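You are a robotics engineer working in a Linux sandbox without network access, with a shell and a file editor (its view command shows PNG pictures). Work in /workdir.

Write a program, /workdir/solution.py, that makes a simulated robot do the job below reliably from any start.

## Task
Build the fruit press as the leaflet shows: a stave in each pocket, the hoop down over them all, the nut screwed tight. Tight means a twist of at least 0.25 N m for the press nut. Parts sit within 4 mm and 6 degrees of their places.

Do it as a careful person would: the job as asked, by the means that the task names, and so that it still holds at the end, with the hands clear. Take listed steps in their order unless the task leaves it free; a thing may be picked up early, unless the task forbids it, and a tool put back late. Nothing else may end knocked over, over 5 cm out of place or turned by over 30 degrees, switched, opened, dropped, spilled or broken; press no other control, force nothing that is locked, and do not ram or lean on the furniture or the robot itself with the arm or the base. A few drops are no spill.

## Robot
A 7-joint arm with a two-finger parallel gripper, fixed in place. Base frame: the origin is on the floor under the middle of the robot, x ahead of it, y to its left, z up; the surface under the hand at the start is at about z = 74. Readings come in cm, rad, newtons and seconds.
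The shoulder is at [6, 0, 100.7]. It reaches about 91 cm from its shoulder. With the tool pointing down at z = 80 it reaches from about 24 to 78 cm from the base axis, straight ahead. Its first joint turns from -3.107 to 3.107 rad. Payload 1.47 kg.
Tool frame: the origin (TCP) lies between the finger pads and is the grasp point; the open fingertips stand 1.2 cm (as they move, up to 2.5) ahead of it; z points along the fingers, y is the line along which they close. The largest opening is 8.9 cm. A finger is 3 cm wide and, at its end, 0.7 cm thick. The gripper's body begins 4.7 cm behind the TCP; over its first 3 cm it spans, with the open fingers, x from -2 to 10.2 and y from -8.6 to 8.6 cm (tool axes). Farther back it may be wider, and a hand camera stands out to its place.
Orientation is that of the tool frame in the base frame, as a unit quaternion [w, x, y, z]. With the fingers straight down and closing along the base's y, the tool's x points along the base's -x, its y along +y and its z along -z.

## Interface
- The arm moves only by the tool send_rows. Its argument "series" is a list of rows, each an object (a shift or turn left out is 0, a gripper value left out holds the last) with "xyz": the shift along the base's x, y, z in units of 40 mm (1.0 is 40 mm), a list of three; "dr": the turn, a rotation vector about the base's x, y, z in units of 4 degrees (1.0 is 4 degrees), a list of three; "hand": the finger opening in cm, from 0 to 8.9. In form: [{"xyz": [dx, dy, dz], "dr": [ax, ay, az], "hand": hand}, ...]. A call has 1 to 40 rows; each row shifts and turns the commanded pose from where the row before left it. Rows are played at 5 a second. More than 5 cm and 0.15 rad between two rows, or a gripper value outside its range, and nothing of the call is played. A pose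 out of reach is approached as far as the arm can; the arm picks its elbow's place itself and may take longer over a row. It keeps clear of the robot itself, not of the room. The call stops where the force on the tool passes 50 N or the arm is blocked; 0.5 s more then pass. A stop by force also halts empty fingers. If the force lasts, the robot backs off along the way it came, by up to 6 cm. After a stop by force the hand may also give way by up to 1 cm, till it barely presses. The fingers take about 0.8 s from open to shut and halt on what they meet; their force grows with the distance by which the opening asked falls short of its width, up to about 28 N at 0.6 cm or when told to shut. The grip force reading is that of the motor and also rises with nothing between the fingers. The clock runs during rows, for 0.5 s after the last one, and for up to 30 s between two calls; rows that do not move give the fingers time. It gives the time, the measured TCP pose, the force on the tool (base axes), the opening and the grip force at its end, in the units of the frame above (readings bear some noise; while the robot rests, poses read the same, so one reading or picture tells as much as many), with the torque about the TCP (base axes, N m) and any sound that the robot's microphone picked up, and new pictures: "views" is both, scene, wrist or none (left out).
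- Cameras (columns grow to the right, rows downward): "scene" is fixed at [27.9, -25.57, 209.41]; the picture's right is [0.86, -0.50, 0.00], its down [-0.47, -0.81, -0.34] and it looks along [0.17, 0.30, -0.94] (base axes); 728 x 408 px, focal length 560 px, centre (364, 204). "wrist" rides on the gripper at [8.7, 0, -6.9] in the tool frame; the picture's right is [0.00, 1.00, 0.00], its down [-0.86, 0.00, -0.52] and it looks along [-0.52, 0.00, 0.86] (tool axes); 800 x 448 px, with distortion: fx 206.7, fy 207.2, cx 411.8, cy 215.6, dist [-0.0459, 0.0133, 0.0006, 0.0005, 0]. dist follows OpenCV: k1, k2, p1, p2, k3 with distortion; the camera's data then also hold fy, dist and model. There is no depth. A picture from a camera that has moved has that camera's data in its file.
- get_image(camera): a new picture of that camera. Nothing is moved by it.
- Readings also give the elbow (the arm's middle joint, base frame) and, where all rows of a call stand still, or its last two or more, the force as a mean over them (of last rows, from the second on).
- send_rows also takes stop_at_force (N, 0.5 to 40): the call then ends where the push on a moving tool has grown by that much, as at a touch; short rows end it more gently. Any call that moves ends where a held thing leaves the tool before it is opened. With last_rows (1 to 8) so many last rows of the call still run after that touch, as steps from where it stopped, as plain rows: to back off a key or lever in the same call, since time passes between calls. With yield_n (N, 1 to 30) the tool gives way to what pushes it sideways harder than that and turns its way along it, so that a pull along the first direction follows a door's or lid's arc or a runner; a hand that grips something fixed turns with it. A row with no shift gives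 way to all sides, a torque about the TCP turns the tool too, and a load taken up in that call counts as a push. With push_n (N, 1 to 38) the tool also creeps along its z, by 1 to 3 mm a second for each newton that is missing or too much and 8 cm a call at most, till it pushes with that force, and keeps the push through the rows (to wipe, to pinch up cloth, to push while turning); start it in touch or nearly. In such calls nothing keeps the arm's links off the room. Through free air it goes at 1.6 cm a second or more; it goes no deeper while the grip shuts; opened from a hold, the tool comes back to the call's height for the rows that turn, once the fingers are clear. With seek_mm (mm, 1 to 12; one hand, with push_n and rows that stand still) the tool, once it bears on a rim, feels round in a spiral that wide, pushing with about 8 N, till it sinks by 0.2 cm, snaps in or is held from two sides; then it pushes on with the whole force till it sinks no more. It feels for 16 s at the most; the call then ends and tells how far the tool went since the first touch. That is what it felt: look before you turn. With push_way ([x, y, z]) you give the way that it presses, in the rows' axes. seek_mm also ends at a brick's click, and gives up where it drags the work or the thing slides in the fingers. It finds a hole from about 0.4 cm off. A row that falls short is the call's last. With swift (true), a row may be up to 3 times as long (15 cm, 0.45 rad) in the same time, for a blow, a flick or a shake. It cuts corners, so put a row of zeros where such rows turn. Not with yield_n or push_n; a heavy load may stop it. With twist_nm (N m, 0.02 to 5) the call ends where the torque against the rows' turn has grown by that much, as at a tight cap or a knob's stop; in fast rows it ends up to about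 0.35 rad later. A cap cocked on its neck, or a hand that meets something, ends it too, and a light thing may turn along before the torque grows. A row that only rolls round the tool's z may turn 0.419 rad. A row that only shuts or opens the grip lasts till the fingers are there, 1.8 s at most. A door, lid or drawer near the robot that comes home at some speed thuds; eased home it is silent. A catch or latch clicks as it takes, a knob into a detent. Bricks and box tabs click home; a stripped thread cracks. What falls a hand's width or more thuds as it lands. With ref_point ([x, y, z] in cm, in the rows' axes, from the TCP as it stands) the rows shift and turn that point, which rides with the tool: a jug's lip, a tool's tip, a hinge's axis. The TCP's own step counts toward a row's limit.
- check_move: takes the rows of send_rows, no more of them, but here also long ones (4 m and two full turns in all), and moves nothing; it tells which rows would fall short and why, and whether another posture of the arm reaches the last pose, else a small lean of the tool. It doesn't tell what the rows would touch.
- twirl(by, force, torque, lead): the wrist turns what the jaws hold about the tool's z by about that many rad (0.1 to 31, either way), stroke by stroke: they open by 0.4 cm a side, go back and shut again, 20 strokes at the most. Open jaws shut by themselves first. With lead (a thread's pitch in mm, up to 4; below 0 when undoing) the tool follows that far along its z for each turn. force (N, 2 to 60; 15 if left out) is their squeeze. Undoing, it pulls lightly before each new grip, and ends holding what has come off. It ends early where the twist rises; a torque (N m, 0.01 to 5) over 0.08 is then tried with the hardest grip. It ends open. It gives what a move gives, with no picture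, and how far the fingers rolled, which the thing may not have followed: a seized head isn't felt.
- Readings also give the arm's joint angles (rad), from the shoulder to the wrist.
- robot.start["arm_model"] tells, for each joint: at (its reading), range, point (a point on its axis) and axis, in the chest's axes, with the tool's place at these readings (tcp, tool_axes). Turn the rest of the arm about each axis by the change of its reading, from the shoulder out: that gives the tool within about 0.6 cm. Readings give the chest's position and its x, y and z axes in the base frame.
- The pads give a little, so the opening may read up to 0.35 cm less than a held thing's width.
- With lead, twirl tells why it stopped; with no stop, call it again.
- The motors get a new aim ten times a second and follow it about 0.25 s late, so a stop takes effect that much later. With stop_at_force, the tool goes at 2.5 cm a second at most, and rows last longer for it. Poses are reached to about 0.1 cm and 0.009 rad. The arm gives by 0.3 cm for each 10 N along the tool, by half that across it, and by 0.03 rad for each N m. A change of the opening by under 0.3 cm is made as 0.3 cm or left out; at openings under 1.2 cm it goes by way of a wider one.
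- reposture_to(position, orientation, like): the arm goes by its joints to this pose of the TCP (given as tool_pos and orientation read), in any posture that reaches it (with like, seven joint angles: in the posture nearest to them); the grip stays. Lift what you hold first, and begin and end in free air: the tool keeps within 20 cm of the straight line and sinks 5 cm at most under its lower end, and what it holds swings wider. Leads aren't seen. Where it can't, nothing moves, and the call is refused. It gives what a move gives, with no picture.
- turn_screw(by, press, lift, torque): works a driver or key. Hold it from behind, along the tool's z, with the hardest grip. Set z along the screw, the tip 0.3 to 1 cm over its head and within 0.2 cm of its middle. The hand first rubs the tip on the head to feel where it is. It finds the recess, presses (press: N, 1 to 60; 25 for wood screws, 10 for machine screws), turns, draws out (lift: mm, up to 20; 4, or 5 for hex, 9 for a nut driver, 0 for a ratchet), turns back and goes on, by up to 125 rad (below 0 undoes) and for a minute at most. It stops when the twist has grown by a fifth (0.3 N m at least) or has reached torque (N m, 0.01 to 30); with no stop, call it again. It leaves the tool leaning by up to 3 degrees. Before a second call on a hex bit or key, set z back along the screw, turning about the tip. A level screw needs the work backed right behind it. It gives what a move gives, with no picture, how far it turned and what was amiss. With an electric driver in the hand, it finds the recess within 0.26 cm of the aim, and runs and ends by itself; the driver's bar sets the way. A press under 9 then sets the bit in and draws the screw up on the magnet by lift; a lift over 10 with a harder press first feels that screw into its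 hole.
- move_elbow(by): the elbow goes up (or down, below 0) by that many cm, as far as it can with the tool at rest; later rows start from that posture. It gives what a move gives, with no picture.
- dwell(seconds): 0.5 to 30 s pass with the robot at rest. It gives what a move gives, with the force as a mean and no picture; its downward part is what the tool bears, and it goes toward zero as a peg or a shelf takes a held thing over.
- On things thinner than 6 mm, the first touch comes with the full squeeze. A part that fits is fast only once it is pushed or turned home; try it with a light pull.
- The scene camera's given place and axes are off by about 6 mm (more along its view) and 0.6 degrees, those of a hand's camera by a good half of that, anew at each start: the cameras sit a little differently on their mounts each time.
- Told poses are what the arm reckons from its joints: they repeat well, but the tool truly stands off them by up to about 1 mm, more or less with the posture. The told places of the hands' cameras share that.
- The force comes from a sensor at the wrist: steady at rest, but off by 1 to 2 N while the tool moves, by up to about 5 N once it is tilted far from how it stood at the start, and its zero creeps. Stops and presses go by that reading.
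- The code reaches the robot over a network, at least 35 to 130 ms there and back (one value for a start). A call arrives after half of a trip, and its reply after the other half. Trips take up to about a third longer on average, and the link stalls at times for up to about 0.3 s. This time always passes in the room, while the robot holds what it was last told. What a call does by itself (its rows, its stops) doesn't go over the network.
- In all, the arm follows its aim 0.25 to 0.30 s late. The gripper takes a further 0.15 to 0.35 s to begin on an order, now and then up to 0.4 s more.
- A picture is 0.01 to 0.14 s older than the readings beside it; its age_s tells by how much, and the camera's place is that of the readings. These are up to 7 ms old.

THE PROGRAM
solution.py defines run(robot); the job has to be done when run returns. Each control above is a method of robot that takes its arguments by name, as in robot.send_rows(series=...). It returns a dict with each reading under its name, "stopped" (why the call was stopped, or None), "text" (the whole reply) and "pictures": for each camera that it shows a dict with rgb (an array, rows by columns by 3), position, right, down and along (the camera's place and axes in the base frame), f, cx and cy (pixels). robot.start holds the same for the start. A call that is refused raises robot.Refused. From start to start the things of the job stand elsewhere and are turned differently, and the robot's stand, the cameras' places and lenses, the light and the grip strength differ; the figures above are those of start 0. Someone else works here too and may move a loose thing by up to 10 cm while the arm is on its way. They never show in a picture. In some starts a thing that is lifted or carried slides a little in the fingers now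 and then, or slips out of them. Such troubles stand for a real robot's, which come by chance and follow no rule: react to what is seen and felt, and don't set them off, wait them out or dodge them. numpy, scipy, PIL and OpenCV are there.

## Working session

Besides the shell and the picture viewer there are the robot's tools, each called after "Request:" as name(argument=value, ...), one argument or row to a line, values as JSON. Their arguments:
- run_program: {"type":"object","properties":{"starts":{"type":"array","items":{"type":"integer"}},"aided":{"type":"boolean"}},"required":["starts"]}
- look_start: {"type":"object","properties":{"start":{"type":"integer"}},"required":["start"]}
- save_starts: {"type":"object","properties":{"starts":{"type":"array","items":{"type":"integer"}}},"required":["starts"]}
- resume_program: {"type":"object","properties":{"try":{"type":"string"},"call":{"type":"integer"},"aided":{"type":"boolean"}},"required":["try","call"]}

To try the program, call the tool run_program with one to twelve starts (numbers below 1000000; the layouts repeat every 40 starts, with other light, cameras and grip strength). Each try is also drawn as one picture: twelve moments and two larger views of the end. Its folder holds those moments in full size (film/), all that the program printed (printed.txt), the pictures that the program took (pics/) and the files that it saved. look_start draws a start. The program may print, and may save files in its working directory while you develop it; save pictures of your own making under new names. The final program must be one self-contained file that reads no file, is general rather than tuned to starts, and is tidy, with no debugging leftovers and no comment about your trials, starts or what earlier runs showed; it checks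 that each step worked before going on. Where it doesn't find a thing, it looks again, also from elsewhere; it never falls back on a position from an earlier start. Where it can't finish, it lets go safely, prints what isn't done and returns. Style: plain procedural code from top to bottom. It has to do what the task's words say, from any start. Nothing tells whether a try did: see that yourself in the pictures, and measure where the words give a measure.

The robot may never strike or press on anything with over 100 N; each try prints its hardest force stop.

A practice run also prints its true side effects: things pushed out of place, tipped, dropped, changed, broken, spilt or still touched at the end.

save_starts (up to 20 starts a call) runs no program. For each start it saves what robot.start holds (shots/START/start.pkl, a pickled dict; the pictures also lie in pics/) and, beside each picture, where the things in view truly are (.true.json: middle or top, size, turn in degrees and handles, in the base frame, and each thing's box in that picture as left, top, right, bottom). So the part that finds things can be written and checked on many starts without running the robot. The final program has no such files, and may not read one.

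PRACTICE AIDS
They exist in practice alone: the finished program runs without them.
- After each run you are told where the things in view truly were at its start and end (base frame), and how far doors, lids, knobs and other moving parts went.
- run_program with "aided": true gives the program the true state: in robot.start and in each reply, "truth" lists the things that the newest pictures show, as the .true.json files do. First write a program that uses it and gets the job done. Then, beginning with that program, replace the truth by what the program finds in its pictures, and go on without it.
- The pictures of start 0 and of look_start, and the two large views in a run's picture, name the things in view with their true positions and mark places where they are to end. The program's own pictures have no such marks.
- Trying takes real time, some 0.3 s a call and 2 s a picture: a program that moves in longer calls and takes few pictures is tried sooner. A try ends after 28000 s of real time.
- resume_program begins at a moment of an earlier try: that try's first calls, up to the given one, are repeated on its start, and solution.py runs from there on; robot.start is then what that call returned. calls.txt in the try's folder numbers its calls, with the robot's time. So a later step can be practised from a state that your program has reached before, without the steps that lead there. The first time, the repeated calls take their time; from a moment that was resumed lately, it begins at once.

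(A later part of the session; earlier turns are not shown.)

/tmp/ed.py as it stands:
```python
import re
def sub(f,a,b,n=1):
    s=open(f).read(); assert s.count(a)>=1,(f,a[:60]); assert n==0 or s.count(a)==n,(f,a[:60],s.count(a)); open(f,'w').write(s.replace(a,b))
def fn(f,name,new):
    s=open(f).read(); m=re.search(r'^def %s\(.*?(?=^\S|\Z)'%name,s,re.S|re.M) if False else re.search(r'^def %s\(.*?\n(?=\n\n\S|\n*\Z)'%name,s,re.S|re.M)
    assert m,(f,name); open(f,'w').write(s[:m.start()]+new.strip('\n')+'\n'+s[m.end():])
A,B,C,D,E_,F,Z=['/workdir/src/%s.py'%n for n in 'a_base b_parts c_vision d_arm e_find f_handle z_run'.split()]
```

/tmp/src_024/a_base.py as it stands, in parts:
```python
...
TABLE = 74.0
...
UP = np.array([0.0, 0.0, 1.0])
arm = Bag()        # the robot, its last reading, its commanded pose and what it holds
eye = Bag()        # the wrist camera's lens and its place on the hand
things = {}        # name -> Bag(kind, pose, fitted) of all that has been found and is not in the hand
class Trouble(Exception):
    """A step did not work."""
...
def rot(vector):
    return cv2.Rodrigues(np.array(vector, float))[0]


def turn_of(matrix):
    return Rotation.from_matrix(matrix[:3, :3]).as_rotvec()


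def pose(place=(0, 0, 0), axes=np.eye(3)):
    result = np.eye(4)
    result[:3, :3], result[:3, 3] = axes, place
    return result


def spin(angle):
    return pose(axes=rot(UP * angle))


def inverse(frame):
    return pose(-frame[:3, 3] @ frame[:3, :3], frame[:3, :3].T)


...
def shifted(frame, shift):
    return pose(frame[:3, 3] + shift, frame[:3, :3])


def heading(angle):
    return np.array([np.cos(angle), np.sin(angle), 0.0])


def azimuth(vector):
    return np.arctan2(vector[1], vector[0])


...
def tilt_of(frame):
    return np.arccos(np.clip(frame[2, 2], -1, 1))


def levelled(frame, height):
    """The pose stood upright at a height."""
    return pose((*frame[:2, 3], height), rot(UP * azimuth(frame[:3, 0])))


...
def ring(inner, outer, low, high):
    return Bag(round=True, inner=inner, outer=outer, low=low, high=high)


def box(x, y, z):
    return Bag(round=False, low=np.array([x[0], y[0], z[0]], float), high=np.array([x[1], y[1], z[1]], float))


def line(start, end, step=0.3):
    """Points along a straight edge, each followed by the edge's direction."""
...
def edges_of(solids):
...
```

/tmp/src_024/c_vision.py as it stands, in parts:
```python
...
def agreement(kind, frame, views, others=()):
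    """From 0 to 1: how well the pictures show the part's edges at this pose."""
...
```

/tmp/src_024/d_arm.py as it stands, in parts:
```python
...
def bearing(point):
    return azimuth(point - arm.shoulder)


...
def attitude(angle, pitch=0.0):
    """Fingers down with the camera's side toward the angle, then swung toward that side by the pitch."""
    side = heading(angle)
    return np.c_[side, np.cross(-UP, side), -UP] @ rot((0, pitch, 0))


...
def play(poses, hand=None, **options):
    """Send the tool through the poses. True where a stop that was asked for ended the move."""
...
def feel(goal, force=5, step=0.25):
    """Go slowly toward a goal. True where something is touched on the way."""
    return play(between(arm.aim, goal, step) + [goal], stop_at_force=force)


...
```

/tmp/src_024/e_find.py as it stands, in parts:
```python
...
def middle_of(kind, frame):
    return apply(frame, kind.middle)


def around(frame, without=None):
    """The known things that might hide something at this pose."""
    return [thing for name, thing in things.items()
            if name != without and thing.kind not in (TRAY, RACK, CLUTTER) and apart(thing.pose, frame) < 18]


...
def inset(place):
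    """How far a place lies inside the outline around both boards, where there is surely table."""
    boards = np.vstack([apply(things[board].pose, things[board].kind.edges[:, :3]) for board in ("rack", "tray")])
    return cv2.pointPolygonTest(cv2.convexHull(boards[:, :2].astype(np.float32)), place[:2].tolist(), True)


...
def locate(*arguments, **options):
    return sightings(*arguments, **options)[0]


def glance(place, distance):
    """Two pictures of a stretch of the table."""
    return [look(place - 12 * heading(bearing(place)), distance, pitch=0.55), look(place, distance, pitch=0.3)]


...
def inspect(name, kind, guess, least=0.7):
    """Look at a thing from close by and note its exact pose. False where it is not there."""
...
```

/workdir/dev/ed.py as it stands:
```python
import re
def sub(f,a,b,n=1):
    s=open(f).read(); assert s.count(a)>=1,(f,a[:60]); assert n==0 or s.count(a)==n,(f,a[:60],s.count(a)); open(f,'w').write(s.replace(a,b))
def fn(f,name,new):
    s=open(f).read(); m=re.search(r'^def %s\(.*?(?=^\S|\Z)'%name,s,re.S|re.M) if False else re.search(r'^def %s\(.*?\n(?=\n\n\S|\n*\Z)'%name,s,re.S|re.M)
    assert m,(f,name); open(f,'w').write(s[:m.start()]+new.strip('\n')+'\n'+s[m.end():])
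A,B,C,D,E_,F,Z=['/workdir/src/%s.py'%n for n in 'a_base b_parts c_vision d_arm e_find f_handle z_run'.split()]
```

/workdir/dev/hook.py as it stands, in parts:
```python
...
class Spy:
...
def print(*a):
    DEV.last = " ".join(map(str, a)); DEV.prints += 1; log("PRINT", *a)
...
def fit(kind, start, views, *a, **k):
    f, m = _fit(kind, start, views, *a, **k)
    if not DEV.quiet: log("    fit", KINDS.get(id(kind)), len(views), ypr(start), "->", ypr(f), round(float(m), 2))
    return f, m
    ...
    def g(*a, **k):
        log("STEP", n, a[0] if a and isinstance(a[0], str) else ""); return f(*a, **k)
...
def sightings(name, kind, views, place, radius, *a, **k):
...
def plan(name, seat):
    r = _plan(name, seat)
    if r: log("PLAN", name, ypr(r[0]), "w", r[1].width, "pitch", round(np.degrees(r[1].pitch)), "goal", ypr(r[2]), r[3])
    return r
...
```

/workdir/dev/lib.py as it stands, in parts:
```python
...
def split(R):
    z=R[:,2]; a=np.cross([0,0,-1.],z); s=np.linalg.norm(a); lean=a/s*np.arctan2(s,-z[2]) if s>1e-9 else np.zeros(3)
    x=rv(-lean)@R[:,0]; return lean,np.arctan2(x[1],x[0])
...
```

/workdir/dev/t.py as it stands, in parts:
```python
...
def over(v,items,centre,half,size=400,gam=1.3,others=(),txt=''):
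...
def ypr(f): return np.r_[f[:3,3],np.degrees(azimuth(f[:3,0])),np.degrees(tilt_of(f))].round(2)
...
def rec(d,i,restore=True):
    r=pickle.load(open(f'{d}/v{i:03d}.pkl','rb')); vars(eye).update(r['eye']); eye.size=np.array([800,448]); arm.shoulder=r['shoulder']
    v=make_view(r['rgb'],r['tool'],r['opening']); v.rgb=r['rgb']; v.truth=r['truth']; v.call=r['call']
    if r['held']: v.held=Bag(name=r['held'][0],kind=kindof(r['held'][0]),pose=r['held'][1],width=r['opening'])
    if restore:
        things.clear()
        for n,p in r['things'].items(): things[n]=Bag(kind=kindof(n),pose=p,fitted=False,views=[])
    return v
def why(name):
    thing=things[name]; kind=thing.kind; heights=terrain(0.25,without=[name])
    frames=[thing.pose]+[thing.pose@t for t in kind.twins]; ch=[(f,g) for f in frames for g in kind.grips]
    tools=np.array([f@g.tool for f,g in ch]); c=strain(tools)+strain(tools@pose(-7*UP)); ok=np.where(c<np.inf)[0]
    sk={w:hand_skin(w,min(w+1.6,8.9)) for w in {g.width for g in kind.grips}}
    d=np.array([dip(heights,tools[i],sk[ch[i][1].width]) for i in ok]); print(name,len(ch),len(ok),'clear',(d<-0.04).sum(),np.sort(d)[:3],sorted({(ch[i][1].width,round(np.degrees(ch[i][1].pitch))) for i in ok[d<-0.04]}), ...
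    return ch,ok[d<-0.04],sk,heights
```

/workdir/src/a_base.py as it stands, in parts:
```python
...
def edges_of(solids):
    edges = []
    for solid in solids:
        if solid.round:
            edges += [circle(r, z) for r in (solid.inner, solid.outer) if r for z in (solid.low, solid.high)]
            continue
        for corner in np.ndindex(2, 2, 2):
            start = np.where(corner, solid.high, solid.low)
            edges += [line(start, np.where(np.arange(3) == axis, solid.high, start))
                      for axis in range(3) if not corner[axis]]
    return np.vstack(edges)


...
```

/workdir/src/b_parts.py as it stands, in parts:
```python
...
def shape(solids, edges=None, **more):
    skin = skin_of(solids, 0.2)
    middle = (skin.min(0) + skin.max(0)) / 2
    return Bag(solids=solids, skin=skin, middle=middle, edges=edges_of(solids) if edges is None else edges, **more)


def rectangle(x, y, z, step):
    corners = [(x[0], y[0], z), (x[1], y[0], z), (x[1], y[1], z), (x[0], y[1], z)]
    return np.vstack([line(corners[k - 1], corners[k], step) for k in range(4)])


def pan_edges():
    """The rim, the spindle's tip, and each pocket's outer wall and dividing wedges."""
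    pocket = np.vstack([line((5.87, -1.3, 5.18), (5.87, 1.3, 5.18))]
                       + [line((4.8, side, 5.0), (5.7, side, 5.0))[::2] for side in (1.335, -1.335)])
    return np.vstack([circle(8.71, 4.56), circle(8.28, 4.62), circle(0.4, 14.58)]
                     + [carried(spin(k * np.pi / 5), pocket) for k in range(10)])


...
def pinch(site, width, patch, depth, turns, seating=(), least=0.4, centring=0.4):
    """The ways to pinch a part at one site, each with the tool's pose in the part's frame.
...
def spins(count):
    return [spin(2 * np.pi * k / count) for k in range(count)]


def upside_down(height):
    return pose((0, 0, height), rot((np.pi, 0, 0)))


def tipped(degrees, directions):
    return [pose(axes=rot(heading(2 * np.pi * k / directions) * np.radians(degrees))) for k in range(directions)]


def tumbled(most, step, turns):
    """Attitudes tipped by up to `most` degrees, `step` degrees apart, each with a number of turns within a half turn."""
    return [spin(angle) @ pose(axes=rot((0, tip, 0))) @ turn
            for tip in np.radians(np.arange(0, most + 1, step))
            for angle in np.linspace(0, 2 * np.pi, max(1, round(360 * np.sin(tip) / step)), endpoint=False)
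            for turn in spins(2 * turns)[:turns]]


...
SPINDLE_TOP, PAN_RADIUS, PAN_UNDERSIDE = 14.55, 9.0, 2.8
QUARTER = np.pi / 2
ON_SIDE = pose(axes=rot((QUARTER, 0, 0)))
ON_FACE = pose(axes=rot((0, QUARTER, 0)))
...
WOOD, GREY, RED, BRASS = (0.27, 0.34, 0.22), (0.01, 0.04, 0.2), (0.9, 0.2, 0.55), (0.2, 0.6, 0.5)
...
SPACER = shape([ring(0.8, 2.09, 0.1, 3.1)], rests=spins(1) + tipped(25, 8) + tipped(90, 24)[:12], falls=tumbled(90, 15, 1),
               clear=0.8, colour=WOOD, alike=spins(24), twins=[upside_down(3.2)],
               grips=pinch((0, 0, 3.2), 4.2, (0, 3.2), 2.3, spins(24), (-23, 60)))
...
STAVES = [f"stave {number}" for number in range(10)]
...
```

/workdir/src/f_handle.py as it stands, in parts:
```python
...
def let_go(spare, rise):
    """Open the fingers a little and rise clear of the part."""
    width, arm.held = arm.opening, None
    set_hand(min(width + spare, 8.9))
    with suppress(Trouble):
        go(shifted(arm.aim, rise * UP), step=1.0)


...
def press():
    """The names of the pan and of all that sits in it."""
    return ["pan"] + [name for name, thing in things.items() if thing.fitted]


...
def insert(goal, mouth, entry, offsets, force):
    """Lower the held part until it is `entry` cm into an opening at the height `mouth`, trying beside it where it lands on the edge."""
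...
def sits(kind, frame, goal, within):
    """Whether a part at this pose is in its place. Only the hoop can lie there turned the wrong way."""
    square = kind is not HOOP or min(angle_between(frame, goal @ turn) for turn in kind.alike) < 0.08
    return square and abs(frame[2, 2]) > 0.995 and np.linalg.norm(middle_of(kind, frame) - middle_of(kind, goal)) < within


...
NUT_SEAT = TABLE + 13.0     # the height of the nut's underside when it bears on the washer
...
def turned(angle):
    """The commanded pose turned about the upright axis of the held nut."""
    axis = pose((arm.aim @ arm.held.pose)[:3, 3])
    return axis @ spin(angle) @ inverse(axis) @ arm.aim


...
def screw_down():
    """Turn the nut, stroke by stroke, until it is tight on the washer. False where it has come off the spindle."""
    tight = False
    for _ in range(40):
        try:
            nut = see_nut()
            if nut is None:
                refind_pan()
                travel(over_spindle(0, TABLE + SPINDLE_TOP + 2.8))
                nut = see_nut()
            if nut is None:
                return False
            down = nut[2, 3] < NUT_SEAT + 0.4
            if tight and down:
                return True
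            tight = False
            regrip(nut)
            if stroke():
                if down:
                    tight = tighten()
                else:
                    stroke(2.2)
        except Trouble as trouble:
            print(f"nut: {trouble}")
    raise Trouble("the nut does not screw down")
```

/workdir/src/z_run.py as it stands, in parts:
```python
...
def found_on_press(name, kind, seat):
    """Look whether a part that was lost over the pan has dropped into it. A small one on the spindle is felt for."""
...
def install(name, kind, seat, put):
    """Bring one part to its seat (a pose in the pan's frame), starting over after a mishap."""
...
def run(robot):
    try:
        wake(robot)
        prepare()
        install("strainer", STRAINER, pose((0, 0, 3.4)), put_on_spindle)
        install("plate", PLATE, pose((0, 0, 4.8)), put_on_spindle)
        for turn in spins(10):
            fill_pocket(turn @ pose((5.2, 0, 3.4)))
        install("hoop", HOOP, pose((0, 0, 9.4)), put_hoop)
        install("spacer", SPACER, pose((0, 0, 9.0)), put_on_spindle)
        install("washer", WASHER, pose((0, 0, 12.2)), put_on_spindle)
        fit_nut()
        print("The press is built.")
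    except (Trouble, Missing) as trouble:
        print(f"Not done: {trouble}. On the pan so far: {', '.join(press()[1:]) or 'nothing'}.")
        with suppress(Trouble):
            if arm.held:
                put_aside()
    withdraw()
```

Request:
resume_program(
  try="024_start16",
  call=878,
  aided=true,
)

```text
start 16: the program ran to its end; ended at 2176 s after 126 calls; force stops 0; side effects: none; picture: runs/026_start16/film.png
truly, at the start (base frame, cm): press pan middle [53.9, 21.2, 81.3], turned 104.0 degrees; stave middle [18.8, 35.2, 78.8], turned 35.0 degrees; stave middle [22.5, 37.8, 78.8], turned 35.0 degrees; stave middle [26.2, 40.4, 78.8], turned 35.0 degrees; stave middle [22.4, 30.0, 78.8], turned 35.0 degrees; stave middle [26.1, 32.6, 78.8], turned 35.0 degrees; stave middle [29.8, 35.1, 78.8], turned 35.0 degrees; stave middle [26.1, 24.7, 78.8], turned 35.0 degrees; stave middle [29.8, 27.3, 78.8], turned 35.0 degrees; stave middle [33.5, 29.9, 78.8], turned 35.0 degrees; stave middle [33.5, 37.7, 78.8], turned 35.0 degrees; basket hoop middle [77.0, 5.7, 75.9], turned -42.0 degrees; strainer disc middle [65.2, -0.6, 75.7], turned -42.0 degrees; pressing plate middle [74.3, -8.8, 77.1], turned -42.0 degrees; spacer block middle [55.7, -3.7, 76.6], turned 75.0 degrees; thrust washer middle [60.8, -10.2, 75.4], turned 54.0 degrees
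truly, at the end (base frame, cm): press pan middle [65.5, 22.0, 81.3], turned 96.0 degrees; stave middle [16.7, 35.3, 78.8], turned 41.0 degrees; stave middle [20.1, 38.2, 78.8], turned 41.0 degrees; stave middle [23.5, 41.2, 78.8], turned 40.0 degrees; stave middle [49.7, 7.0, 74.5], turned -79.0 degrees; stave middle [65.2, 16.7, 81.2], turned -84.0 degrees; stave middle [60.0, 19.8, 81.2], turned 24.0 degrees; stave middle [63.6, 11.4, 74.5], turned -74.0 degrees; stave middle [61.2, 25.8, 81.2], turned 132.0 degrees; stave middle [64.2, 27.1, 81.2], turned -84.0 degrees; stave middle [59.6, 23.0, 81.2], turned -12.0 degrees; basket hoop middle [77.0, 5.7, 75.9], turned -42.0 degrees; strainer disc middle [64.6, 21.9, 78.1], turned -23.0 degrees; pressing plate middle [64.7, 21.9, 80.9], turned -4.0 degrees; spacer block middle [64.7, 21.9, 84.6], turned 156.0 degrees; thrust washer middle [64.7, 22.0, 86.6], turned 92.0 degrees
ok | prints 2 sim 2175.7 calls 126 pics 34 real 1393
```

```bash
cd /workdir && grep -E "PRINT|STEP (drag|install|hover|put_aside|set_down|found|find|refind|fetch|touch)|LOCATE|PLAN" runs/026_start16/log.txt | cut -c1-150 | head -40; grep -c . runs/024_start16/log.txt; grep -E "STEP (refind|fetch)" runs/024_start16/log.txt | head
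```

```text
[1 1911s] STEP install spacer
[1 1911s] STEP found_on_press spacer
[3 1913s] STEP refind_pan 
[7 1920s] LOCATE pan 16 [66.12 22.18 74.   24.42  0.02] 0.9 1s truth off 1.14 tilt 0 next [0.35, 0.2]
[18 1947s] LOCATE spacer 4 [ 66.5   20.02  85.94 -94.09  72.46] 0.27 3s truth off 17.08 tilt 0 next [0.0, 0.0]
[18 1947s] STEP find spacer
[22 1958s] LOCATE spacer 14 [53.23 17.04 73.96 -0.38  0.  ] 1.08 3s truth off 0.07 tilt 0 next [0.54, 0.27]
[26 1968s] LOCATE spacer 4 [53.21 17.06 73.95 -0.39  0.  ] 1.1 0s truth off 0.08 tilt 0 next []
[26 1968s] PLAN spacer [53.21 17.06 73.95 -0.39  0.  ] w 4.2 pitch 0 goal [66.14 22.15 83.   66.31  0.  ] True
[34 1982s] STEP hover 
[34 1982s] PRINT spacer: the pan has been moved out of reach
[34 1982s] STEP put_aside 
[34 1982s] STEP set_down 
[39 1996s] STEP fetch_pan 
[39 1996s] STEP refind_pan 
[44 2004s] LOCATE pan 16 [66.13 22.16 74.   96.31  0.  ] 1.09 0s truth off 0.66 tilt 0 next []
[64 2045s] STEP refind_pan 
[69 2053s] LOCATE pan 16 [64.7  21.96 74.   96.22  0.01] 1.07 0s truth off 0.65 tilt 0 next []
[79 2079s] LOCATE spacer 4 [49.89 10.66 74.81  0.63 23.71] 1.03 1s truth off 0.07 tilt 24 next []
[79 2079s] PLAN spacer [49.89 10.66 74.81  0.63 23.71] w 4.2 pitch 15 goal [64.7  21.95 83.    5.82  0.  ] True
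[90 2097s] STEP hover 
[98 2119s] STEP touch spacer
[101 2126s] STEP install washer
[107 2136s] LOCATE washer 4 [ 60.78 -10.2   75.01  -0.66   0.  ] 1.09 0s truth off 0.02 tilt 0 next []
[107 2136s] PLAN washer [ 60.78 -10.2   75.01  -0.66   0.  ] w 3.35 pitch 0 goal [64.71 21.94 86.2  35.97  0.01] True
[115 2149s] STEP hover 
[123 2169s] STEP touch washer
[126 2176s] PRINT ok
1546
[601 1339s] STEP refind_pan 
```

```bash
cd /workdir && cat > /tmp/sp.py <<'E'
exec(open('/workdir/dev/t.py').read())
d='runs/024_start16'
V=[rec(d,143),rec(d,144)]
arm.failed_grips=[]; arm.held=None
print(list(things))
seat=pose((0,0,9.0)); g=things['pan'].pose@seat
fr,sh=locate('spacer',SPACER,V,middle_of(SPACER,g),4,[g],fallen=True)
print(ypr(fr),sh,middle_of(SPACER,fr)-g[:3,3],[t for t in V[1].truth if 'spacer' in t['name']][0]['centre'],middle_of(SPACER,fr))
things['spacer']=Bag(kind=SPACER,pose=fr,fitted=False,views=V)
why('spacer'); r=plan('spacer',seat); print(r and (ypr(r[0]),r[1].width,np.degrees(r[1].pitch),r[3]))
cv2.imwrite('/tmp/m.png',np.hstack([over(v,[(SPACER,fr)],middle_of(SPACER,fr),8,400) for v in V]))
E
python3 /tmp/sp.py
```

```text
['pan', 'rack', 'clutter', 'tray', 'nut', 'washer', 'strainer', 'plate', 'stave 2', 'stave 1', 'stave 9', 'stave 5', 'stave 0', 'stave 4', 'stave 3', 'stave 8', 'stave 7', 'stave 6', 'hoop', 'spacer']
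[ 53.18  16.88  84.93 105.38  39.9 ] 0.8325531677728831 [ 0.1   -3.078  3.158] [53.1, 17.9, 86.2] [53.135 17.91  86.158]
spacer 24480 5269 clear 1909 [-1.599 -1.599 -1.584] [(4.2, -90), (4.2, -82), (4.2, -75), (4.2, -68), (4.2, -60), (4.2, -53), (4.2, -45), (4.2, -38), (4.2, -30), (4.2, -22), (4.2, -15), (4.2, -7), (4.2, 0), (4.2, 7), (4.2, 15), (4.2, 22), (4.2, 30), (4.2, 38), (4.2, 45), (4.2, 53), (4.2, 60), (4.2, 68), (4.2, 75), (4.2, 82), (4.2, 90)] 14
(array([ 53.18,  16.88,  84.93, 105.38,  39.9 ]), 4.2, np.float64(37.5), True)
```

View /tmp/m.png

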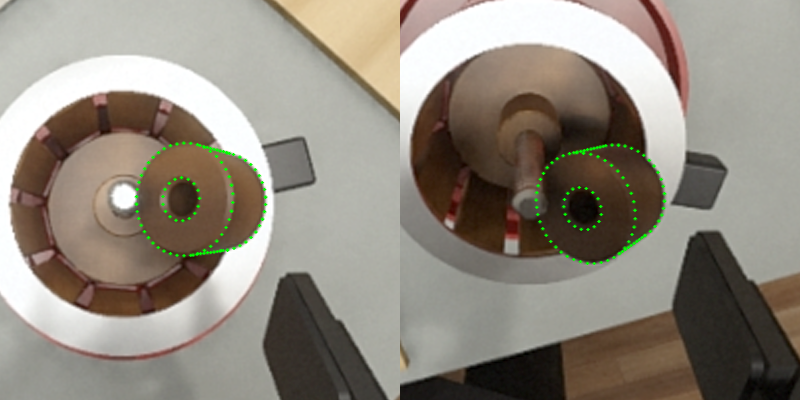

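```bash
cd /workdir && cat > /tmp/e3.py <<'E'
exec(open('/workdir/dev/ed.py').read())
sub(F,'''            print(f"nut: {trouble}")
    raise Trouble("the nut does not screw down")''','''            print(f"nut: {trouble}")
    let_go(1.3, 4)
    raise Trouble("the nut does not screw down")''')
sub(Z,'''        print(f"Not done: {trouble}. On the pan so far: {', '.join(press()[1:]) or 'nothing'}.")
''','''        left = [name for name in ["strainer", "plate", *STAVES, "hoop", "spacer", "washer", "nut"] if name not in press()]
        print(f"Not done: {trouble}. Still to be fitted: {', '.join(left)}.")
''')
E
python3 /tmp/e3.py; cat src/[a-z]_*.py > /tmp/sol.py; cat > /tmp/lint.py <<'E'
import ast,collections
src=open('/tmp/sol.py').read(); t=ast.parse(src)
loads=collections.Counter(n.id for n in ast.walk(t) if isinstance(n,ast.Name) and isinstance(n.ctx,ast.Load))
top=[]
for n in t.body:
    if isinstance(n,(ast.FunctionDef,ast.ClassDef)): top.append(n.name)
    elif isinstance(n,ast.Assign): top+=[x.id for tg in n.targets for x in ast.walk(tg) if isinstance(x,ast.Name)]
    elif isinstance(n,(ast.Import,ast.ImportFrom)): top+=[(a.asname or a.name) for a in n.names]
print('unused',[n for n in top if not loads[n]]); print('dups',[n for n,c in collections.Counter(top).items() if c>1])
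import builtins
for f in [n for n in t.body if isinstance(n,ast.FunctionDef)]:
    st={n.id for n in ast.walk(f) if isinstance(n,ast.Name) and isinstance(n.ctx,ast.Store)}|{a.arg for n in ast.walk(f) if isinstance(n,ast.arguments) for a in n.args+[x for x in (n.vararg,n.kwarg) if x]}|{n.name for n in ast.walk(f) if isinstance(n,(ast.FunctionDef,ast.ExceptHandler)) and n is not f and n.name}
    ld={n.id for n in ast.walk(f) if isinstance(n,ast.Name) and isinstance(n.ctx,ast.Load)}
    un=st-ld-{'_'}; und=ld-st-set(top)-set(dir(builtins)); sh=st&set(top)
    if un or und or sh: print(f.name,'unused',un,'undefined',und,'shadows',sh)
L=src.split('\n'); print(len(L),collections.Counter(min(len(l)//5*5,200) for l in L if len(l)>=120))
print(sum(ast.get_docstring(f) is None for f in t.body if isinstance(f,ast.FunctionDef)),[f.name for f in t.body if isinstance(f,ast.FunctionDef) and ast.get_docstring(f) is None and f.end_lineno-f.lineno>6])
E
python3 /tmp/lint.py; grep -n "^# ----" -B3 /tmp/sol.py | grep -v "^--$" | cut -c1-90 | head -50
```

```text
unused ['run']
dups []
go unused set() undefined {'hand', 'step'} shadows set()
travel unused set() undefined {'hand'} shadows set()
1693 Counter({120: 22, 130: 15, 125: 14, 135: 10, 140: 3})
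49 ['edges_of', 'note', 'find_pan', 'refind_pan', 'put_hoop', 'prepare', 'fit_nut', 'run']
31-    """A thing was looked for everywhere and not found."""
32-
33-
34:# ---------------------------------------------------------------- geometry
168-        hit |= crosses
169-    return hit
170-
171:# ---------------------------------------------------------------- the parts and the h
322-PARTS = {"hoop": HOOP, "plate": PLATE, "strainer": STRAINER, "nut": NUT, "spacer": SPA
323-
324-
325:# ---------------------------------------------------------------- seeing
516-        found.append((total.max() / weight, shifted(frame, grid[total.argmax()])))
517-    return [frame for _, frame in sorted(found, key=lambda entry: -entry[0])]
518-
519:# ---------------------------------------------------------------- moving
741-    return snap()
742-
743-
744:# ---------------------------------------------------------------- finding things
1020-    reposture(pose(afield(38, angle, TABLE + 36), attitude(angle)))
1021-
1022-
1023:# ---------------------------------------------------------------- taking a part
1228-    raise Trouble("there is no room to set it down")
1229-
1230-
1231:# ---------------------------------------------------------------- keeping track of t
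1296-    refind_pan()
1297-
1298-
1299:# ---------------------------------------------------------------- putting a part in 
1467-        see_seated(name, kind, seat)
1468-
1469-
1470:# ---------------------------------------------------------------- screwing the nut d
1559-    let_go(1.3, 4)
1560-    raise Trouble("the nut does not screw down")
1561-
1562:# ---------------------------------------------------------------- the job
```

```bash
cd /workdir && cp /tmp/sol.py /tmp/sol_before.py && awk 'length>120 {print FILENAME":"FNR":"$0}' src/*.py | sed 's#src/\(.\)_[a-z]*.py#\1#'
```

```text
a:147:        clouds.append(np.c_[u * np.cos(v / solid.outer), u * np.sin(v / solid.outer), w] if solid.round else np.c_[u, v, w])
b:34:            solids.append(box((-1.5, 1.5), sorted((side * (half + inner), side * (half + outer))), (tip - back, tip - front)))
b:47:    spots = np.stack(np.meshgrid(np.linspace(-patch[0], patch[0], 7), 0, np.linspace(0, patch[1], 25)), -1).reshape(-1, 3)
b:54:                tool = pose((across, 0, depth - spare - 1.5 * abs(np.sin(pitch))), rot((0, pitch, 0))) @ pose((0, 0, -tip))
b:65:                grips += [Bag(tool=turn @ pose(site, rot((0, np.pi, 0))) @ tool, width=width, cost=cost, pitch=pitch, seats=seats)
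b:83:    """Attitudes tipped by up to `most` degrees, `step` degrees apart, each with a number of turns within a half turn."""
b:103:PAN = shape([ring(0, 8.2, 2.8, 3.4), ring(8.2, 8.8, 2.8, 4.55), ring(4.35, 4.55, 4.4, 5.05), ring(5.95, 6.15, 4.4, 5.05),
b:104:             ring(0, 0.57, 3.4, 14.4), box((-0.55, 0.55), (-10.4, -8.2), (1.5, 2.9))], pan_edges(), rests=spins(40)[:4], clear=0.8,
b:108:RACK = shape([box((-7.4, 19.4), (-9.45, 9.45), (0.9, 1))] + [box((x - 1.05, x + 1.05), (y - 1.6, y + 1.6), (1, 2.5)) for x, y in SOCKETS],
b:110:                       + [line((x + side, y - 1.3, 8.53), (x + side, y + 1.3, 8.53)) for x, y in SOCKETS for side in (-0.45, 0.45)]),
b:112:STRAINER = shape([ring(0.6, 4.1, 0.05, 0.22), ring(0.6, 1.17, 0.22, 1.4)], rests=spins(1) + tipped(12, 6), falls=tumbled(72, 12, 1),
b:113:                 clear=0.7, colour=GREY, alike=spins(24), twins=[], grips=pinch((0, 0, 1.4), 2.35, (0, 1.15), 1.0, spins(24), (-15, 60)))
b:114:PLATE = shape([ring(0.6, 4.18, 0.1, 1.37), ring(0.6, 1.48, 1.37, 4.18)], rests=spins(1) + tipped(12, 6), falls=tumbled(108, 12, 1),
b:115:              clear=0.8, colour=WOOD, alike=spins(24), twins=[], grips=pinch((0, 0, 4.18), 3.0, (0, 2.8), 2.2, spins(24), (-15, 60)))
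b:116:SPACER = shape([ring(0.8, 2.09, 0.1, 3.1)], rests=spins(1) + tipped(25, 8) + tipped(90, 24)[:12], falls=tumbled(90, 15, 1),
b:119:WASHER = shape([ring(0.75, 1.69, 0.04, 0.78)], rests=spins(1) + tipped(20, 8) + tipped(38, 12), falls=tumbled(90, 15, 1),
b:122:NUT = shape([ring(0.6, 1.48, 0.05, 2.36), box((1.4, 4.15), (-0.52, 0.52), (0.92, 2.3)), box((-4.15, -1.4), (-0.52, 0.52), (0.92, 2.3))],
b:129:            + pinch((0, 0, 1.5), 2.4, (0.9, 2.4), 2.4, [turn @ pose((0, 0, 1.2)) @ ON_SIDE @ swap for turn in spins(2) for swap in spins(2)]))
b:134:                         [spin(np.radians(a + b)) for a in (-54, -18, 18, 54) for b in (0, 180)], (-23, 60), centring=2.5))
b:144:                                         + [rectangle((x - 1.05, x + 1.05), (y - 1.6, y + 1.6), 2.5, 1.0) for x, y in SOCKETS]), clear=0.55)
b:150:                                           + [line((x, 1.3, 0.3), (x, 1.3, 5), 0.5) for x in (-0.465, 0.465)]), clear=0.7)
c:120:    """About 1 where the pictures are yellower inside a board's outline than outside it, down to 0.6 where they are not."""
c:173:    """Poses of a part near a place, the likeliest first. The rests are its poses over the origin; given heights, it is laid on them."""
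d:57:    cost = lean ** 2 + 0.1 * roll ** 2 + 0.12 * overhang + 2 * np.maximum(-side[:, 2], 0) + 0.3 * np.maximum(stretch - 61.5, 0)
d:58:    return np.where((stretch > 21) & (stretch < 63.9) & (roll + 0.5 * lean < 2.6) & (lean < 1.25) & (overhang < 12), cost, np.inf)
d:75:        poses.append(pose(place, rot(lean + share * (last_lean - lean)) @ attitude(bearing(first) + roll + share * swing)))
d:81:    rows = [{"xyz": ((other[:3, 3] - one[:3, 3]) / 4).tolist(), "dr": (np.degrees(turn_of(other @ inverse(one))) / 4).tolist()}
d:211:    """The tool's pose for a picture of a place. The camera's side is turned from the arm's bearing; the tool leans as far as it must."""
e:37:    """Fit a pose to pictures and judge it. A part cannot sink into the ground, and is likelier to lie flat on it than not."""
e:64:    """About 1 where a thing at this pose would be on the table, neither inside other things nor hanging in the air; else 0."""
e:69:    taken = any(np.linalg.norm(middle_of(other.kind, other.pose) - middle) < 0.9 for other in around(frame, name) if other.kind is kind)
e:75:    """Distinct poses near a place at which the pictures show a thing, the best first, each with its mark as a share of a clear one.
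e:77:    The hints are poses to try first. With `fallen`, all attitudes are tried where the usual ones do not show it clearly.
e:135:    return max((frame @ spin(angle) for angle in np.arange(-most, most, 0.025)), key=lambda each: agreement(LUGS, each, views, others))
e:160:    sweep = sorted((place for place in sweep if kind in (TRAY, RACK) or inset(place) > -18), key=lambda place: np.linalg.norm(place - near))
e:164:            found = sightings(name, kind, views or glance(place, 27 if place is near else 42), place, radius, fallen=fallen)
e:165:            if any(share > bar and inspect(name, kind, guess, least) for (guess, share), bar in zip(found, (0.55, 0.7, 0.8))):
e:192:    """The pan's pose after that one of the turns which puts the spout, a narrow red streak outside the rim, at its -y."""
e:209:    """Fit the pan's pose and the camera's place on the hand together, starting from several places around the told one."""
e:214:        frame, mark = fit(PAN, levelled(frame, TABLE), views, (1, 1, 0.02, 0.001, 0.001, 0.1), reaches=(8, 6, 4, 3, 3, 2, 2, 2),
f:30:    """The grips for which arm and hand have room at a part's pose, the best first, each with the frame that it counts from."""
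f:57:    """Choose a grip and where to take the part: to its seat if it can, else upright to a free spot, else to where it can be stood up.
f:59:    Returns the part's pose as the grip counts it, the grip, the goal, and whether that is the seat; None where no grip will do.
f:116:        feel(shifted(arm.aim, (PAN_RADIUS + 0.5 - distances.min()) * heading(azimuth(points[distances.argmin()]))), 6, 0.3)
f:137:    tools = np.array([pose(spot - axes @ corner, axes) for spot in spots for axes, corner in zip(attitudes, lowest_corners)])
f:195:    things[name] = Bag(kind=kind, pose=goal if tilt_of(goal) > 0.4 else levelled(goal, goal[2, 3]), fitted=False, views=[])
f:204:    for attitude_there in [np.eye(4)] * int(tilt_of(frame) < 0.6) + [pose(axes=frame[:3, :3]), pose(axes=attitude(0)) @ held.pose]:
f:224:    """Whether a picture shows the pan about where it was, with at least this share of its usual clearness. A small shift is noted."""
f:253:    """Slide the pan by its spindle to the nearest free place where it is handy. It is too heavy to lift, so it is only eased."""
f:283:    (first, distance), (last, radius) = ((azimuth(each[:3, 3] - centre), np.hypot(*(each[:3, 3] - centre)[:2])) for each in (start, end))
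f:299:    """Note how the part brought to this goal sits in the hand. A stave that shows poorly there is looked at beside the pan."""
f:331:    """Lower the held part until it is `entry` cm into an opening at the height `mouth`, trying beside it where it lands on the edge."""
f:352:    return [np.zeros(3)] + [turns * step * heading(2 * np.pi * k / count) for turns, count in ((1, 6), (2, 10)) for k in range(count)]
f:356:    """Press lightly on a part's top with the fingertips, astride the spindle if it is on that, and note whether it sits in its place."""
f:386:    insert(goal, goal[2, 3] + 1.7, 0.4, [a * along + b * outward for b in (0, 0.2, -0.2) for a in (0, 0.14, -0.14, 0.28, -0.28)], 10)
f:395:    return square and abs(frame[2, 2]) > 0.995 and np.linalg.norm(middle_of(kind, frame) - middle_of(kind, goal)) < within
f:403:    fits = [fit(kind, shifted(goal, UP * lift), [view], doubt, others) for lift in np.arange(0, SPINDLE_TOP - seat[2, 3], 0.6)]
f:471:    return play([turned(angle) for angle in np.linspace(0, sweep, int(abs(sweep) / 0.14) + 2)[1:]], push_n=5, twist_nm=0.2)
f:502:    arm.held = Bag(name="nut", kind=NUT, pose=inverse(arm.tool) @ pose(nut[:3, 3], rot(UP * azimuth(tool[:3, 0]))), width=arm.opening)
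z:38:    if name not in things and not (np.hypot(*(last_seen - things["pan"].pose[:3, 3])[:2]) < 10 and found_on_press(name, kind, seat)):
z:106:        install("nut", NUT, spin(bearing(pan[:3, 3]) + 1.5 - azimuth(pan[:3, 0])) @ pose((0, 0, NUT_SEAT - TABLE)), start_nut)
z:127:        left = [name for name in ["strainer", "plate", *STAVES, "hoop", "spacer", "washer", "nut"] if name not in press()]
```

```bash
cd /workdir && cp -r src /tmp/src_026 && cat > /tmp/wrap.py <<'EOF'
exec(open('/workdir/dev/ed.py').read())
FILES=dict(zip('abcdefz',(A,B,C,D,E_,F,Z)))
R={}
def r(key,text,upto=None): R[key]=(text.strip('\n'),upto)
r('a147','''
        if solid.round:
            u, v = u * np.cos(v / solid.outer), u * np.sin(v / solid.outer)
        clouds.append(np.c_[u, v, w])''')
r('b34','''
            across = sorted((side * (half + inner), side * (half + outer)))
            solids.append(box((-1.5, 1.5), across, (tip - back, tip - front)))''')
r('b47','''
    spots = np.meshgrid(np.linspace(-patch[0], patch[0], 7), 0, np.linspace(0, patch[1], 25))
    spots = np.stack(spots, -1).reshape(-1, 3)''')
r('b54','''
                sunk = depth - spare - 1.5 * abs(np.sin(pitch))
                tool = pose((across, 0, sunk), rot((0, pitch, 0))) @ pose((0, 0, -tip))''')
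r('b65','''
                grips += [Bag(tool=turn @ pose(site, rot((0, np.pi, 0))) @ tool,
                              width=width, cost=cost, pitch=pitch, seats=seats) for turn in turns]''',66)
r('b83','''
    """Attitudes tipped by up to `most` degrees, `step` degrees apart, each at several turns within a half turn."""''')
r('b103','''
PAN = shape(
    [ring(0, 8.2, 2.8, 3.4), ring(8.2, 8.8, 2.8, 4.55), ring(4.35, 4.55, 4.4, 5.05), ring(5.95, 6.15, 4.4, 5.05),
     ring(0, 0.57, 3.4, 14.4), box((-0.55, 0.55), (-10.4, -8.2), (1.5, 2.9))],
    pan_edges(), rests=spins(40)[:4], clear=0.8, twins=[],
    grips=pinch((0, 0, 14.4), 1.1, (0, 4), 3.5, spins(24), least=1.0))
TRAY = shape(
    [box((-16.45, 16.45), (-11.93, 11.93), (0.9, 1))],
    rectangle((-16.45, 16.45), (-11.93, 11.93), 1, 1.0), rests=spins(120)[:60], clear=0.62)
RACK_RIM = rectangle((-7.4, 19.4), (-9.45, 9.45), 1, 1.0)
RACK = shape(
    [box((-7.4, 19.4), (-9.45, 9.45), (0.9, 1))]
    + [box((x - 1.05, x + 1.05), (y - 1.6, y + 1.6), (1, 2.5)) for x, y in SOCKETS],
    np.vstack([RACK_RIM] + [line((x + side, y - 1.3, 8.53), (x + side, y + 1.3, 8.53))
                            for x, y in SOCKETS for side in (-0.45, 0.45)]),
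    rests=spins(120), clear=0.7)
STRAINER = shape(
    [ring(0.6, 4.1, 0.05, 0.22), ring(0.6, 1.17, 0.22, 1.4)],
    rests=spins(1) + tipped(12, 6), falls=tumbled(72, 12, 1),
    clear=0.7, colour=GREY, alike=spins(24), twins=[],
    grips=pinch((0, 0, 1.4), 2.35, (0, 1.15), 1.0, spins(24), (-15, 60)))
PLATE = shape(
    [ring(0.6, 4.18, 0.1, 1.37), ring(0.6, 1.48, 1.37, 4.18)],
    rests=spins(1) + tipped(12, 6), falls=tumbled(108, 12, 1),
    clear=0.8, colour=WOOD, alike=spins(24), twins=[],
    grips=pinch((0, 0, 4.18), 3.0, (0, 2.8), 2.2, spins(24), (-15, 60)))
SPACER = shape(
    [ring(0.8, 2.09, 0.1, 3.1)],
    rests=spins(1) + tipped(25, 8) + tipped(90, 24)[:12], falls=tumbled(90, 15, 1),
    clear=0.8, colour=WOOD, alike=spins(24), twins=[upside_down(3.2)],
    grips=pinch((0, 0, 3.2), 4.2, (0, 3.2), 2.3, spins(24), (-23, 60)))
WASHER = shape(
    [ring(0.75, 1.69, 0.04, 0.78)],
    rests=spins(1) + tipped(20, 8) + tipped(38, 12), falls=tumbled(90, 15, 1),
    clear=0.8, colour=BRASS, alike=spins(24), twins=[upside_down(0.8)],
    grips=pinch((0, 0, 0.8), 3.35, (0, 0.8), 0.68, spins(24), (-23, 60)))
NUT = shape(
    [ring(0.6, 1.48, 0.05, 2.36),
     box((1.4, 4.15), (-0.52, 0.52), (0.92, 2.3)), box((-4.15, -1.4), (-0.52, 0.52), (0.92, 2.3))],
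    rests=[tip @ turn for tip in spins(1) + tipped(25, 6) for turn in spins(24)[:12]]
    + [turn @ pose(axes=rot((0, roll, 0))) @ ON_SIDE for roll in (-0.23, 0.23) for turn in spins(24)],
    falls=tumbled(180, 18, 10), clear=0.7, colour=RED, alike=spins(2), twins=[],
    grips=pinch((0, 0, 2.4), 3.0, (0, 2.4), 1.8, spins(2), (0, 0))
    + pinch((0, 0, 2.3), 8.3, (0.4, 1.4), 2.0, spins(4)[1::2], least=0.7)
    + pinch((0, 0, 2.3), 8.3, (1.2, 1.4), 2.3, [spin(a) for a in (1.35, 1.79, -1.35, -1.79)], least=2.2)
    + pinch((0, 0, 1.5), 2.4, (0.9, 2.4), 2.4,
            [turn @ pose((0, 0, 1.2)) @ ON_SIDE @ swap for turn in spins(2) for swap in spins(2)]))
HOOP = shape(
    [ring(6.13, 6.37, 0, 1.76), ring(4.75, 6.37, 1.6, 1.82),
     box((6.3, 8.4), (-1.1, 1.1), (0.4, 1.6)), box((-8.4, -6.3), (-1.1, 1.1), (0.4, 1.6))],
    rests=spins(24)[:12], falls=tumbled(60, 10, 6), clear=0.7, colour=GREY, alike=spins(2), twins=[],
    grips=pinch((0, 5.45, 1.8), 1.75, (0, 1.8), 1.4,
                [spin(np.radians(a + b)) for a in (-54, -18, 18, 54) for b in (0, 180)], (-23, 60), centring=2.5))
STAVE = shape(
    [box((-0.45, 0.45), (-1.25, 1.25), (0.06, 7.54))],
    rests=spins(24)[:12] + [turn @ side for side in (ON_SIDE, ON_FACE) for turn in spins(36)[:18]],
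    falls=tumbled(90, 11.25, 6), clear=0.65, colour=WOOD, alike=spins(2),
    twins=[spin(np.pi), upside_down(7.6), spin(np.pi) @ upside_down(7.6)],
    grips=pinch((0, 0, 7.6), 1.0, (1.3, 3), 1.9, [spin(-QUARTER)], (0, 0))
    + pinch((0, 0, 7.6), 2.6, (0.5, 3), 2.6, spins(1))
    + pinch((0, 0, 1.3), 7.6, (0.5, 2.6), 2.2, [pose((0, 0, 3.8)) @ ON_SIDE]))

# The rack as it looks whatever staves have left it, and the hoop's lugs alone, which tell its turn.
BARE_RACK = shape(
    RACK.solids,
    np.vstack([RACK_RIM] + [rectangle((x - 1.05, x + 1.05), (y - 1.6, y + 1.6), 2.5, 1.0) for x, y in SOCKETS]),
    clear=0.55)
LUGS = shape(HOOP.solids, edges_of(HOOP.solids[2:]))
# Other things stand on the table beyond the rack; the hand keeps above them.
CLUTTER = shape([box((-14, 26), (11, 45), (11.9, 12))])
# Of a stave in the hand, the camera sees only one narrow side, with rounded corners.
HELD_STAVE = shape(
    STAVE.solids,
    np.vstack([line((-0.35, 1.3, z), (0.35, 1.3, z), 0.1) for z in (0.2, 7.6)]
              + [line((x, 1.3, 0.3), (x, 1.3, 5), 0.5) for x in (-0.465, 0.465)]),
    clear=0.7)
''',150)
r('c120','''
    """About 1 where the pictures are yellower inside a board's outline than outside it, down to 0.6 where not."""''')
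r('c173','''
    """Poses of a part near a place, the likeliest first.

    The rests are its poses over the origin; given a map of heights, it is laid on that.
    """''')
r('d57','''
    cost = (lean ** 2 + 0.1 * roll ** 2 + 0.12 * overhang + 2 * np.maximum(-side[:, 2], 0)
            + 0.3 * np.maximum(stretch - 61.5, 0))
    possible = (stretch > 21) & (stretch < 63.9) & (roll + 0.5 * lean < 2.6) & (lean < 1.25) & (overhang < 12)
    return np.where(possible, cost, np.inf)''',58)
r('d75','''
        axes = rot(lean + share * (last_lean - lean)) @ attitude(bearing(first) + roll + share * swing)
        poses.append(pose(place, axes))''')
r('d81','''
    rows = [{"xyz": ((other[:3, 3] - one[:3, 3]) / 4).tolist(),
             "dr": (np.degrees(turn_of(other @ inverse(one))) / 4).tolist()}''')
r('d211','''
    """The tool's pose for a picture of a place.

    The camera's side is turned from the arm's bearing; the tool leans as far as it must.
    """''')
r('e37','''
    """Fit a pose to pictures and judge it. A part cannot sink into the ground, and most likely lies flat on it."""''')
r('e64','''
    """About 1 where a thing at this pose would be on the table, neither inside other things nor in the air; else 0."""''')
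r('e69','''
    taken = any(np.linalg.norm(middle_of(kind, other.pose) - middle) < 0.9
                for other in around(frame, name) if other.kind is kind)''')
r('e75','''
    """Distinct poses near a place at which the pictures show a thing, the best first.

    Each comes with its mark as a share of a clear one. The hints are poses to try first.
    With `fallen`, all attitudes are tried where the usual ones do not show it clearly.''',77)
r('e135','''
    turns = [frame @ spin(angle) for angle in np.arange(-most, most, 0.025)]
    return max(turns, key=lambda each: agreement(LUGS, each, views, others))''')
r('e160','''
    sweep = [place for place in sweep if kind in (TRAY, RACK) or inset(place) > -18]
    sweep.sort(key=lambda place: np.linalg.norm(place - near))''')
r('e164','''
            views = views or glance(place, 27 if place is near else 42)
            for (guess, share), bar in zip(sightings(name, kind, views, place, radius, fallen=fallen), (0.55, 0.7, 0.8)):
                if share > bar and inspect(name, kind, guess, least):
                    return''',166)
r('e192','''
    """The pan's pose after the turn that puts the spout, a narrow red streak outside the rim, at its -y."""''')
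r('e209','''
    """Fit the pan's pose and the camera's place on the hand together, from several places around the told one."""''')
r('e214','''
        frame, mark = fit(PAN, levelled(frame, TABLE), views, (1, 1, 0.02, 0.001, 0.001, 0.1),
                          reaches=(8, 6, 4, 3, 3, 2, 2, 2), mount_doubt=(0.4, 0.4, 0.4, 0.006, 0.006, 0.006))''',215)
r('f30','''
    """The grips for which arm and hand have room at a part's pose, the best first, each with the frame it counts from."""''')
r('f57','''
    """Choose a grip and where to take the part.

    That is its seat if it can go there, else upright to a free spot, else to where it can be stood up.
    Returns the part's pose as the grip counts it, the grip, the goal, and whether that is the seat;
    None where no grip will do.''',59)
r('f116','''
        outward = heading(azimuth(points[distances.argmin()]))
        feel(shifted(arm.aim, (PAN_RADIUS + 0.5 - distances.min()) * outward), 6, 0.3)''')
r('f137','''
    tools = np.array([pose(spot - axes @ corner, axes)
                      for spot in spots for axes, corner in zip(attitudes, lowest_corners)])''')
r('f195','''
    frame = goal if tilt_of(goal) > 0.4 else levelled(goal, goal[2, 3])
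    things[name] = Bag(kind=kind, pose=frame, fitted=False, views=[])''')
r('f204','''
    upright = [np.eye(4)] if tilt_of(frame) < 0.6 else []
    for attitude_there in upright + [pose(axes=frame[:3, :3]), pose(axes=attitude(0)) @ held.pose]:''')
r('f224','''
    """Whether a picture shows the pan about where it was, this clearly at least. A small shift is noted."""''')
r('f253','''
    """Slide the pan by its spindle to the nearest free place where it is handy. It is too heavy to lift clear."""''')
r('f283','''
    (first, distance), (last, radius) = ((azimuth(each[:3, 3] - centre), np.hypot(*(each[:3, 3] - centre)[:2]))
                                         for each in (start, end))''')
r('f299','''
    """Note how the part at this goal sits in the hand. A stave that shows poorly there is looked at beside the pan."""''')
r('f331','''
    """Lower the held part `entry` cm into an opening at the height `mouth`; where it lands on the edge, try beside."""''')
r('f352','''
    return [np.zeros(3)] + [turns * step * heading(2 * np.pi * k / count)
                            for turns, count in ((1, 6), (2, 10)) for k in range(count)]''')
r('f356','''
    """Press lightly on a part's top with the fingertips, if need be astride the spindle, and note whether it sits."""''')
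r('f386','''
    offsets = [a * along + b * outward for b in (0, 0.2, -0.2) for a in (0, 0.14, -0.14, 0.28, -0.28)]
    insert(goal, goal[2, 3] + 1.7, 0.4, offsets, 10)''')
r('f395','''
    off = np.linalg.norm(middle_of(kind, frame) - middle_of(kind, goal))
    return square and abs(frame[2, 2]) > 0.995 and off < within''')
r('f403','''
    fits = [fit(kind, shifted(goal, UP * lift), [view], doubt, others)
            for lift in np.arange(0, SPINDLE_TOP - seat[2, 3], 0.6)]''')
r('f471','''
    angles = np.linspace(0, sweep, int(abs(sweep) / 0.14) + 2)[1:]
    return play([turned(angle) for angle in angles], push_n=5, twist_nm=0.2)''')
r('f502','''
    in_hand = inverse(arm.tool) @ pose(nut[:3, 3], rot(UP * azimuth(tool[:3, 0])))
    arm.held = Bag(name="nut", kind=NUT, pose=in_hand, width=arm.opening)''')
r('z38','''
    over_pan = np.hypot(*(last_seen - things["pan"].pose[:3, 3])[:2]) < 10
    if name not in things and not (over_pan and found_on_press(name, kind, seat)):''')
r('z106','''
        seat = spin(bearing(pan[:3, 3]) + 1.5 - azimuth(pan[:3, 0])) @ pose((0, 0, NUT_SEAT - TABLE))
        install("nut", NUT, seat, start_nut)''')
r('z127','''
        order = ["strainer", "plate", *STAVES, "hoop", "spacer", "washer", "nut"]
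        left = [name for name in order if name not in press()]''')
for k,f in FILES.items():
    L=open(f).read().split('\n')
    for n in sorted((int(key[1:]) for key in R if key[0]==k),reverse=True):
        text,upto=R[f'{k}{n}']; L[n-1:upto or n]=text.split('\n')
    s='\n'.join(L).strip('\n')+'\n'
    open(f,'w').write(s if k=='a' else '\n\n'+s)
EOF
python3 /tmp/wrap.py; cat src/[a-z]_*.py > /tmp/sol.py; python3 /tmp/lint.py; awk 'length>120 {print FILENAME":"FNR":"$0}' src/*.py; diff /tmp/sol_before.py /tmp/sol.py | grep -c .
```

```text
unused ['run']
dups []
go unused set() undefined {'step', 'hand'} shadows set()
travel unused set() undefined {'hand'} shadows set()
1759 Counter({120: 4})
49 ['edges_of', 'note', 'find_pan', 'refind_pan', 'put_hoop', 'prepare', 'fit_nut', 'run']
src/e_find.py:170:            for (guess, share), bar in zip(sightings(name, kind, views, place, radius, fallen=fallen), (0.55, 0.7, 0.8)):
src/f_handle.py:31:    """The grips for which arm and hand have room at a part's pose, the best first, each with the frame it counts from."""
351
```

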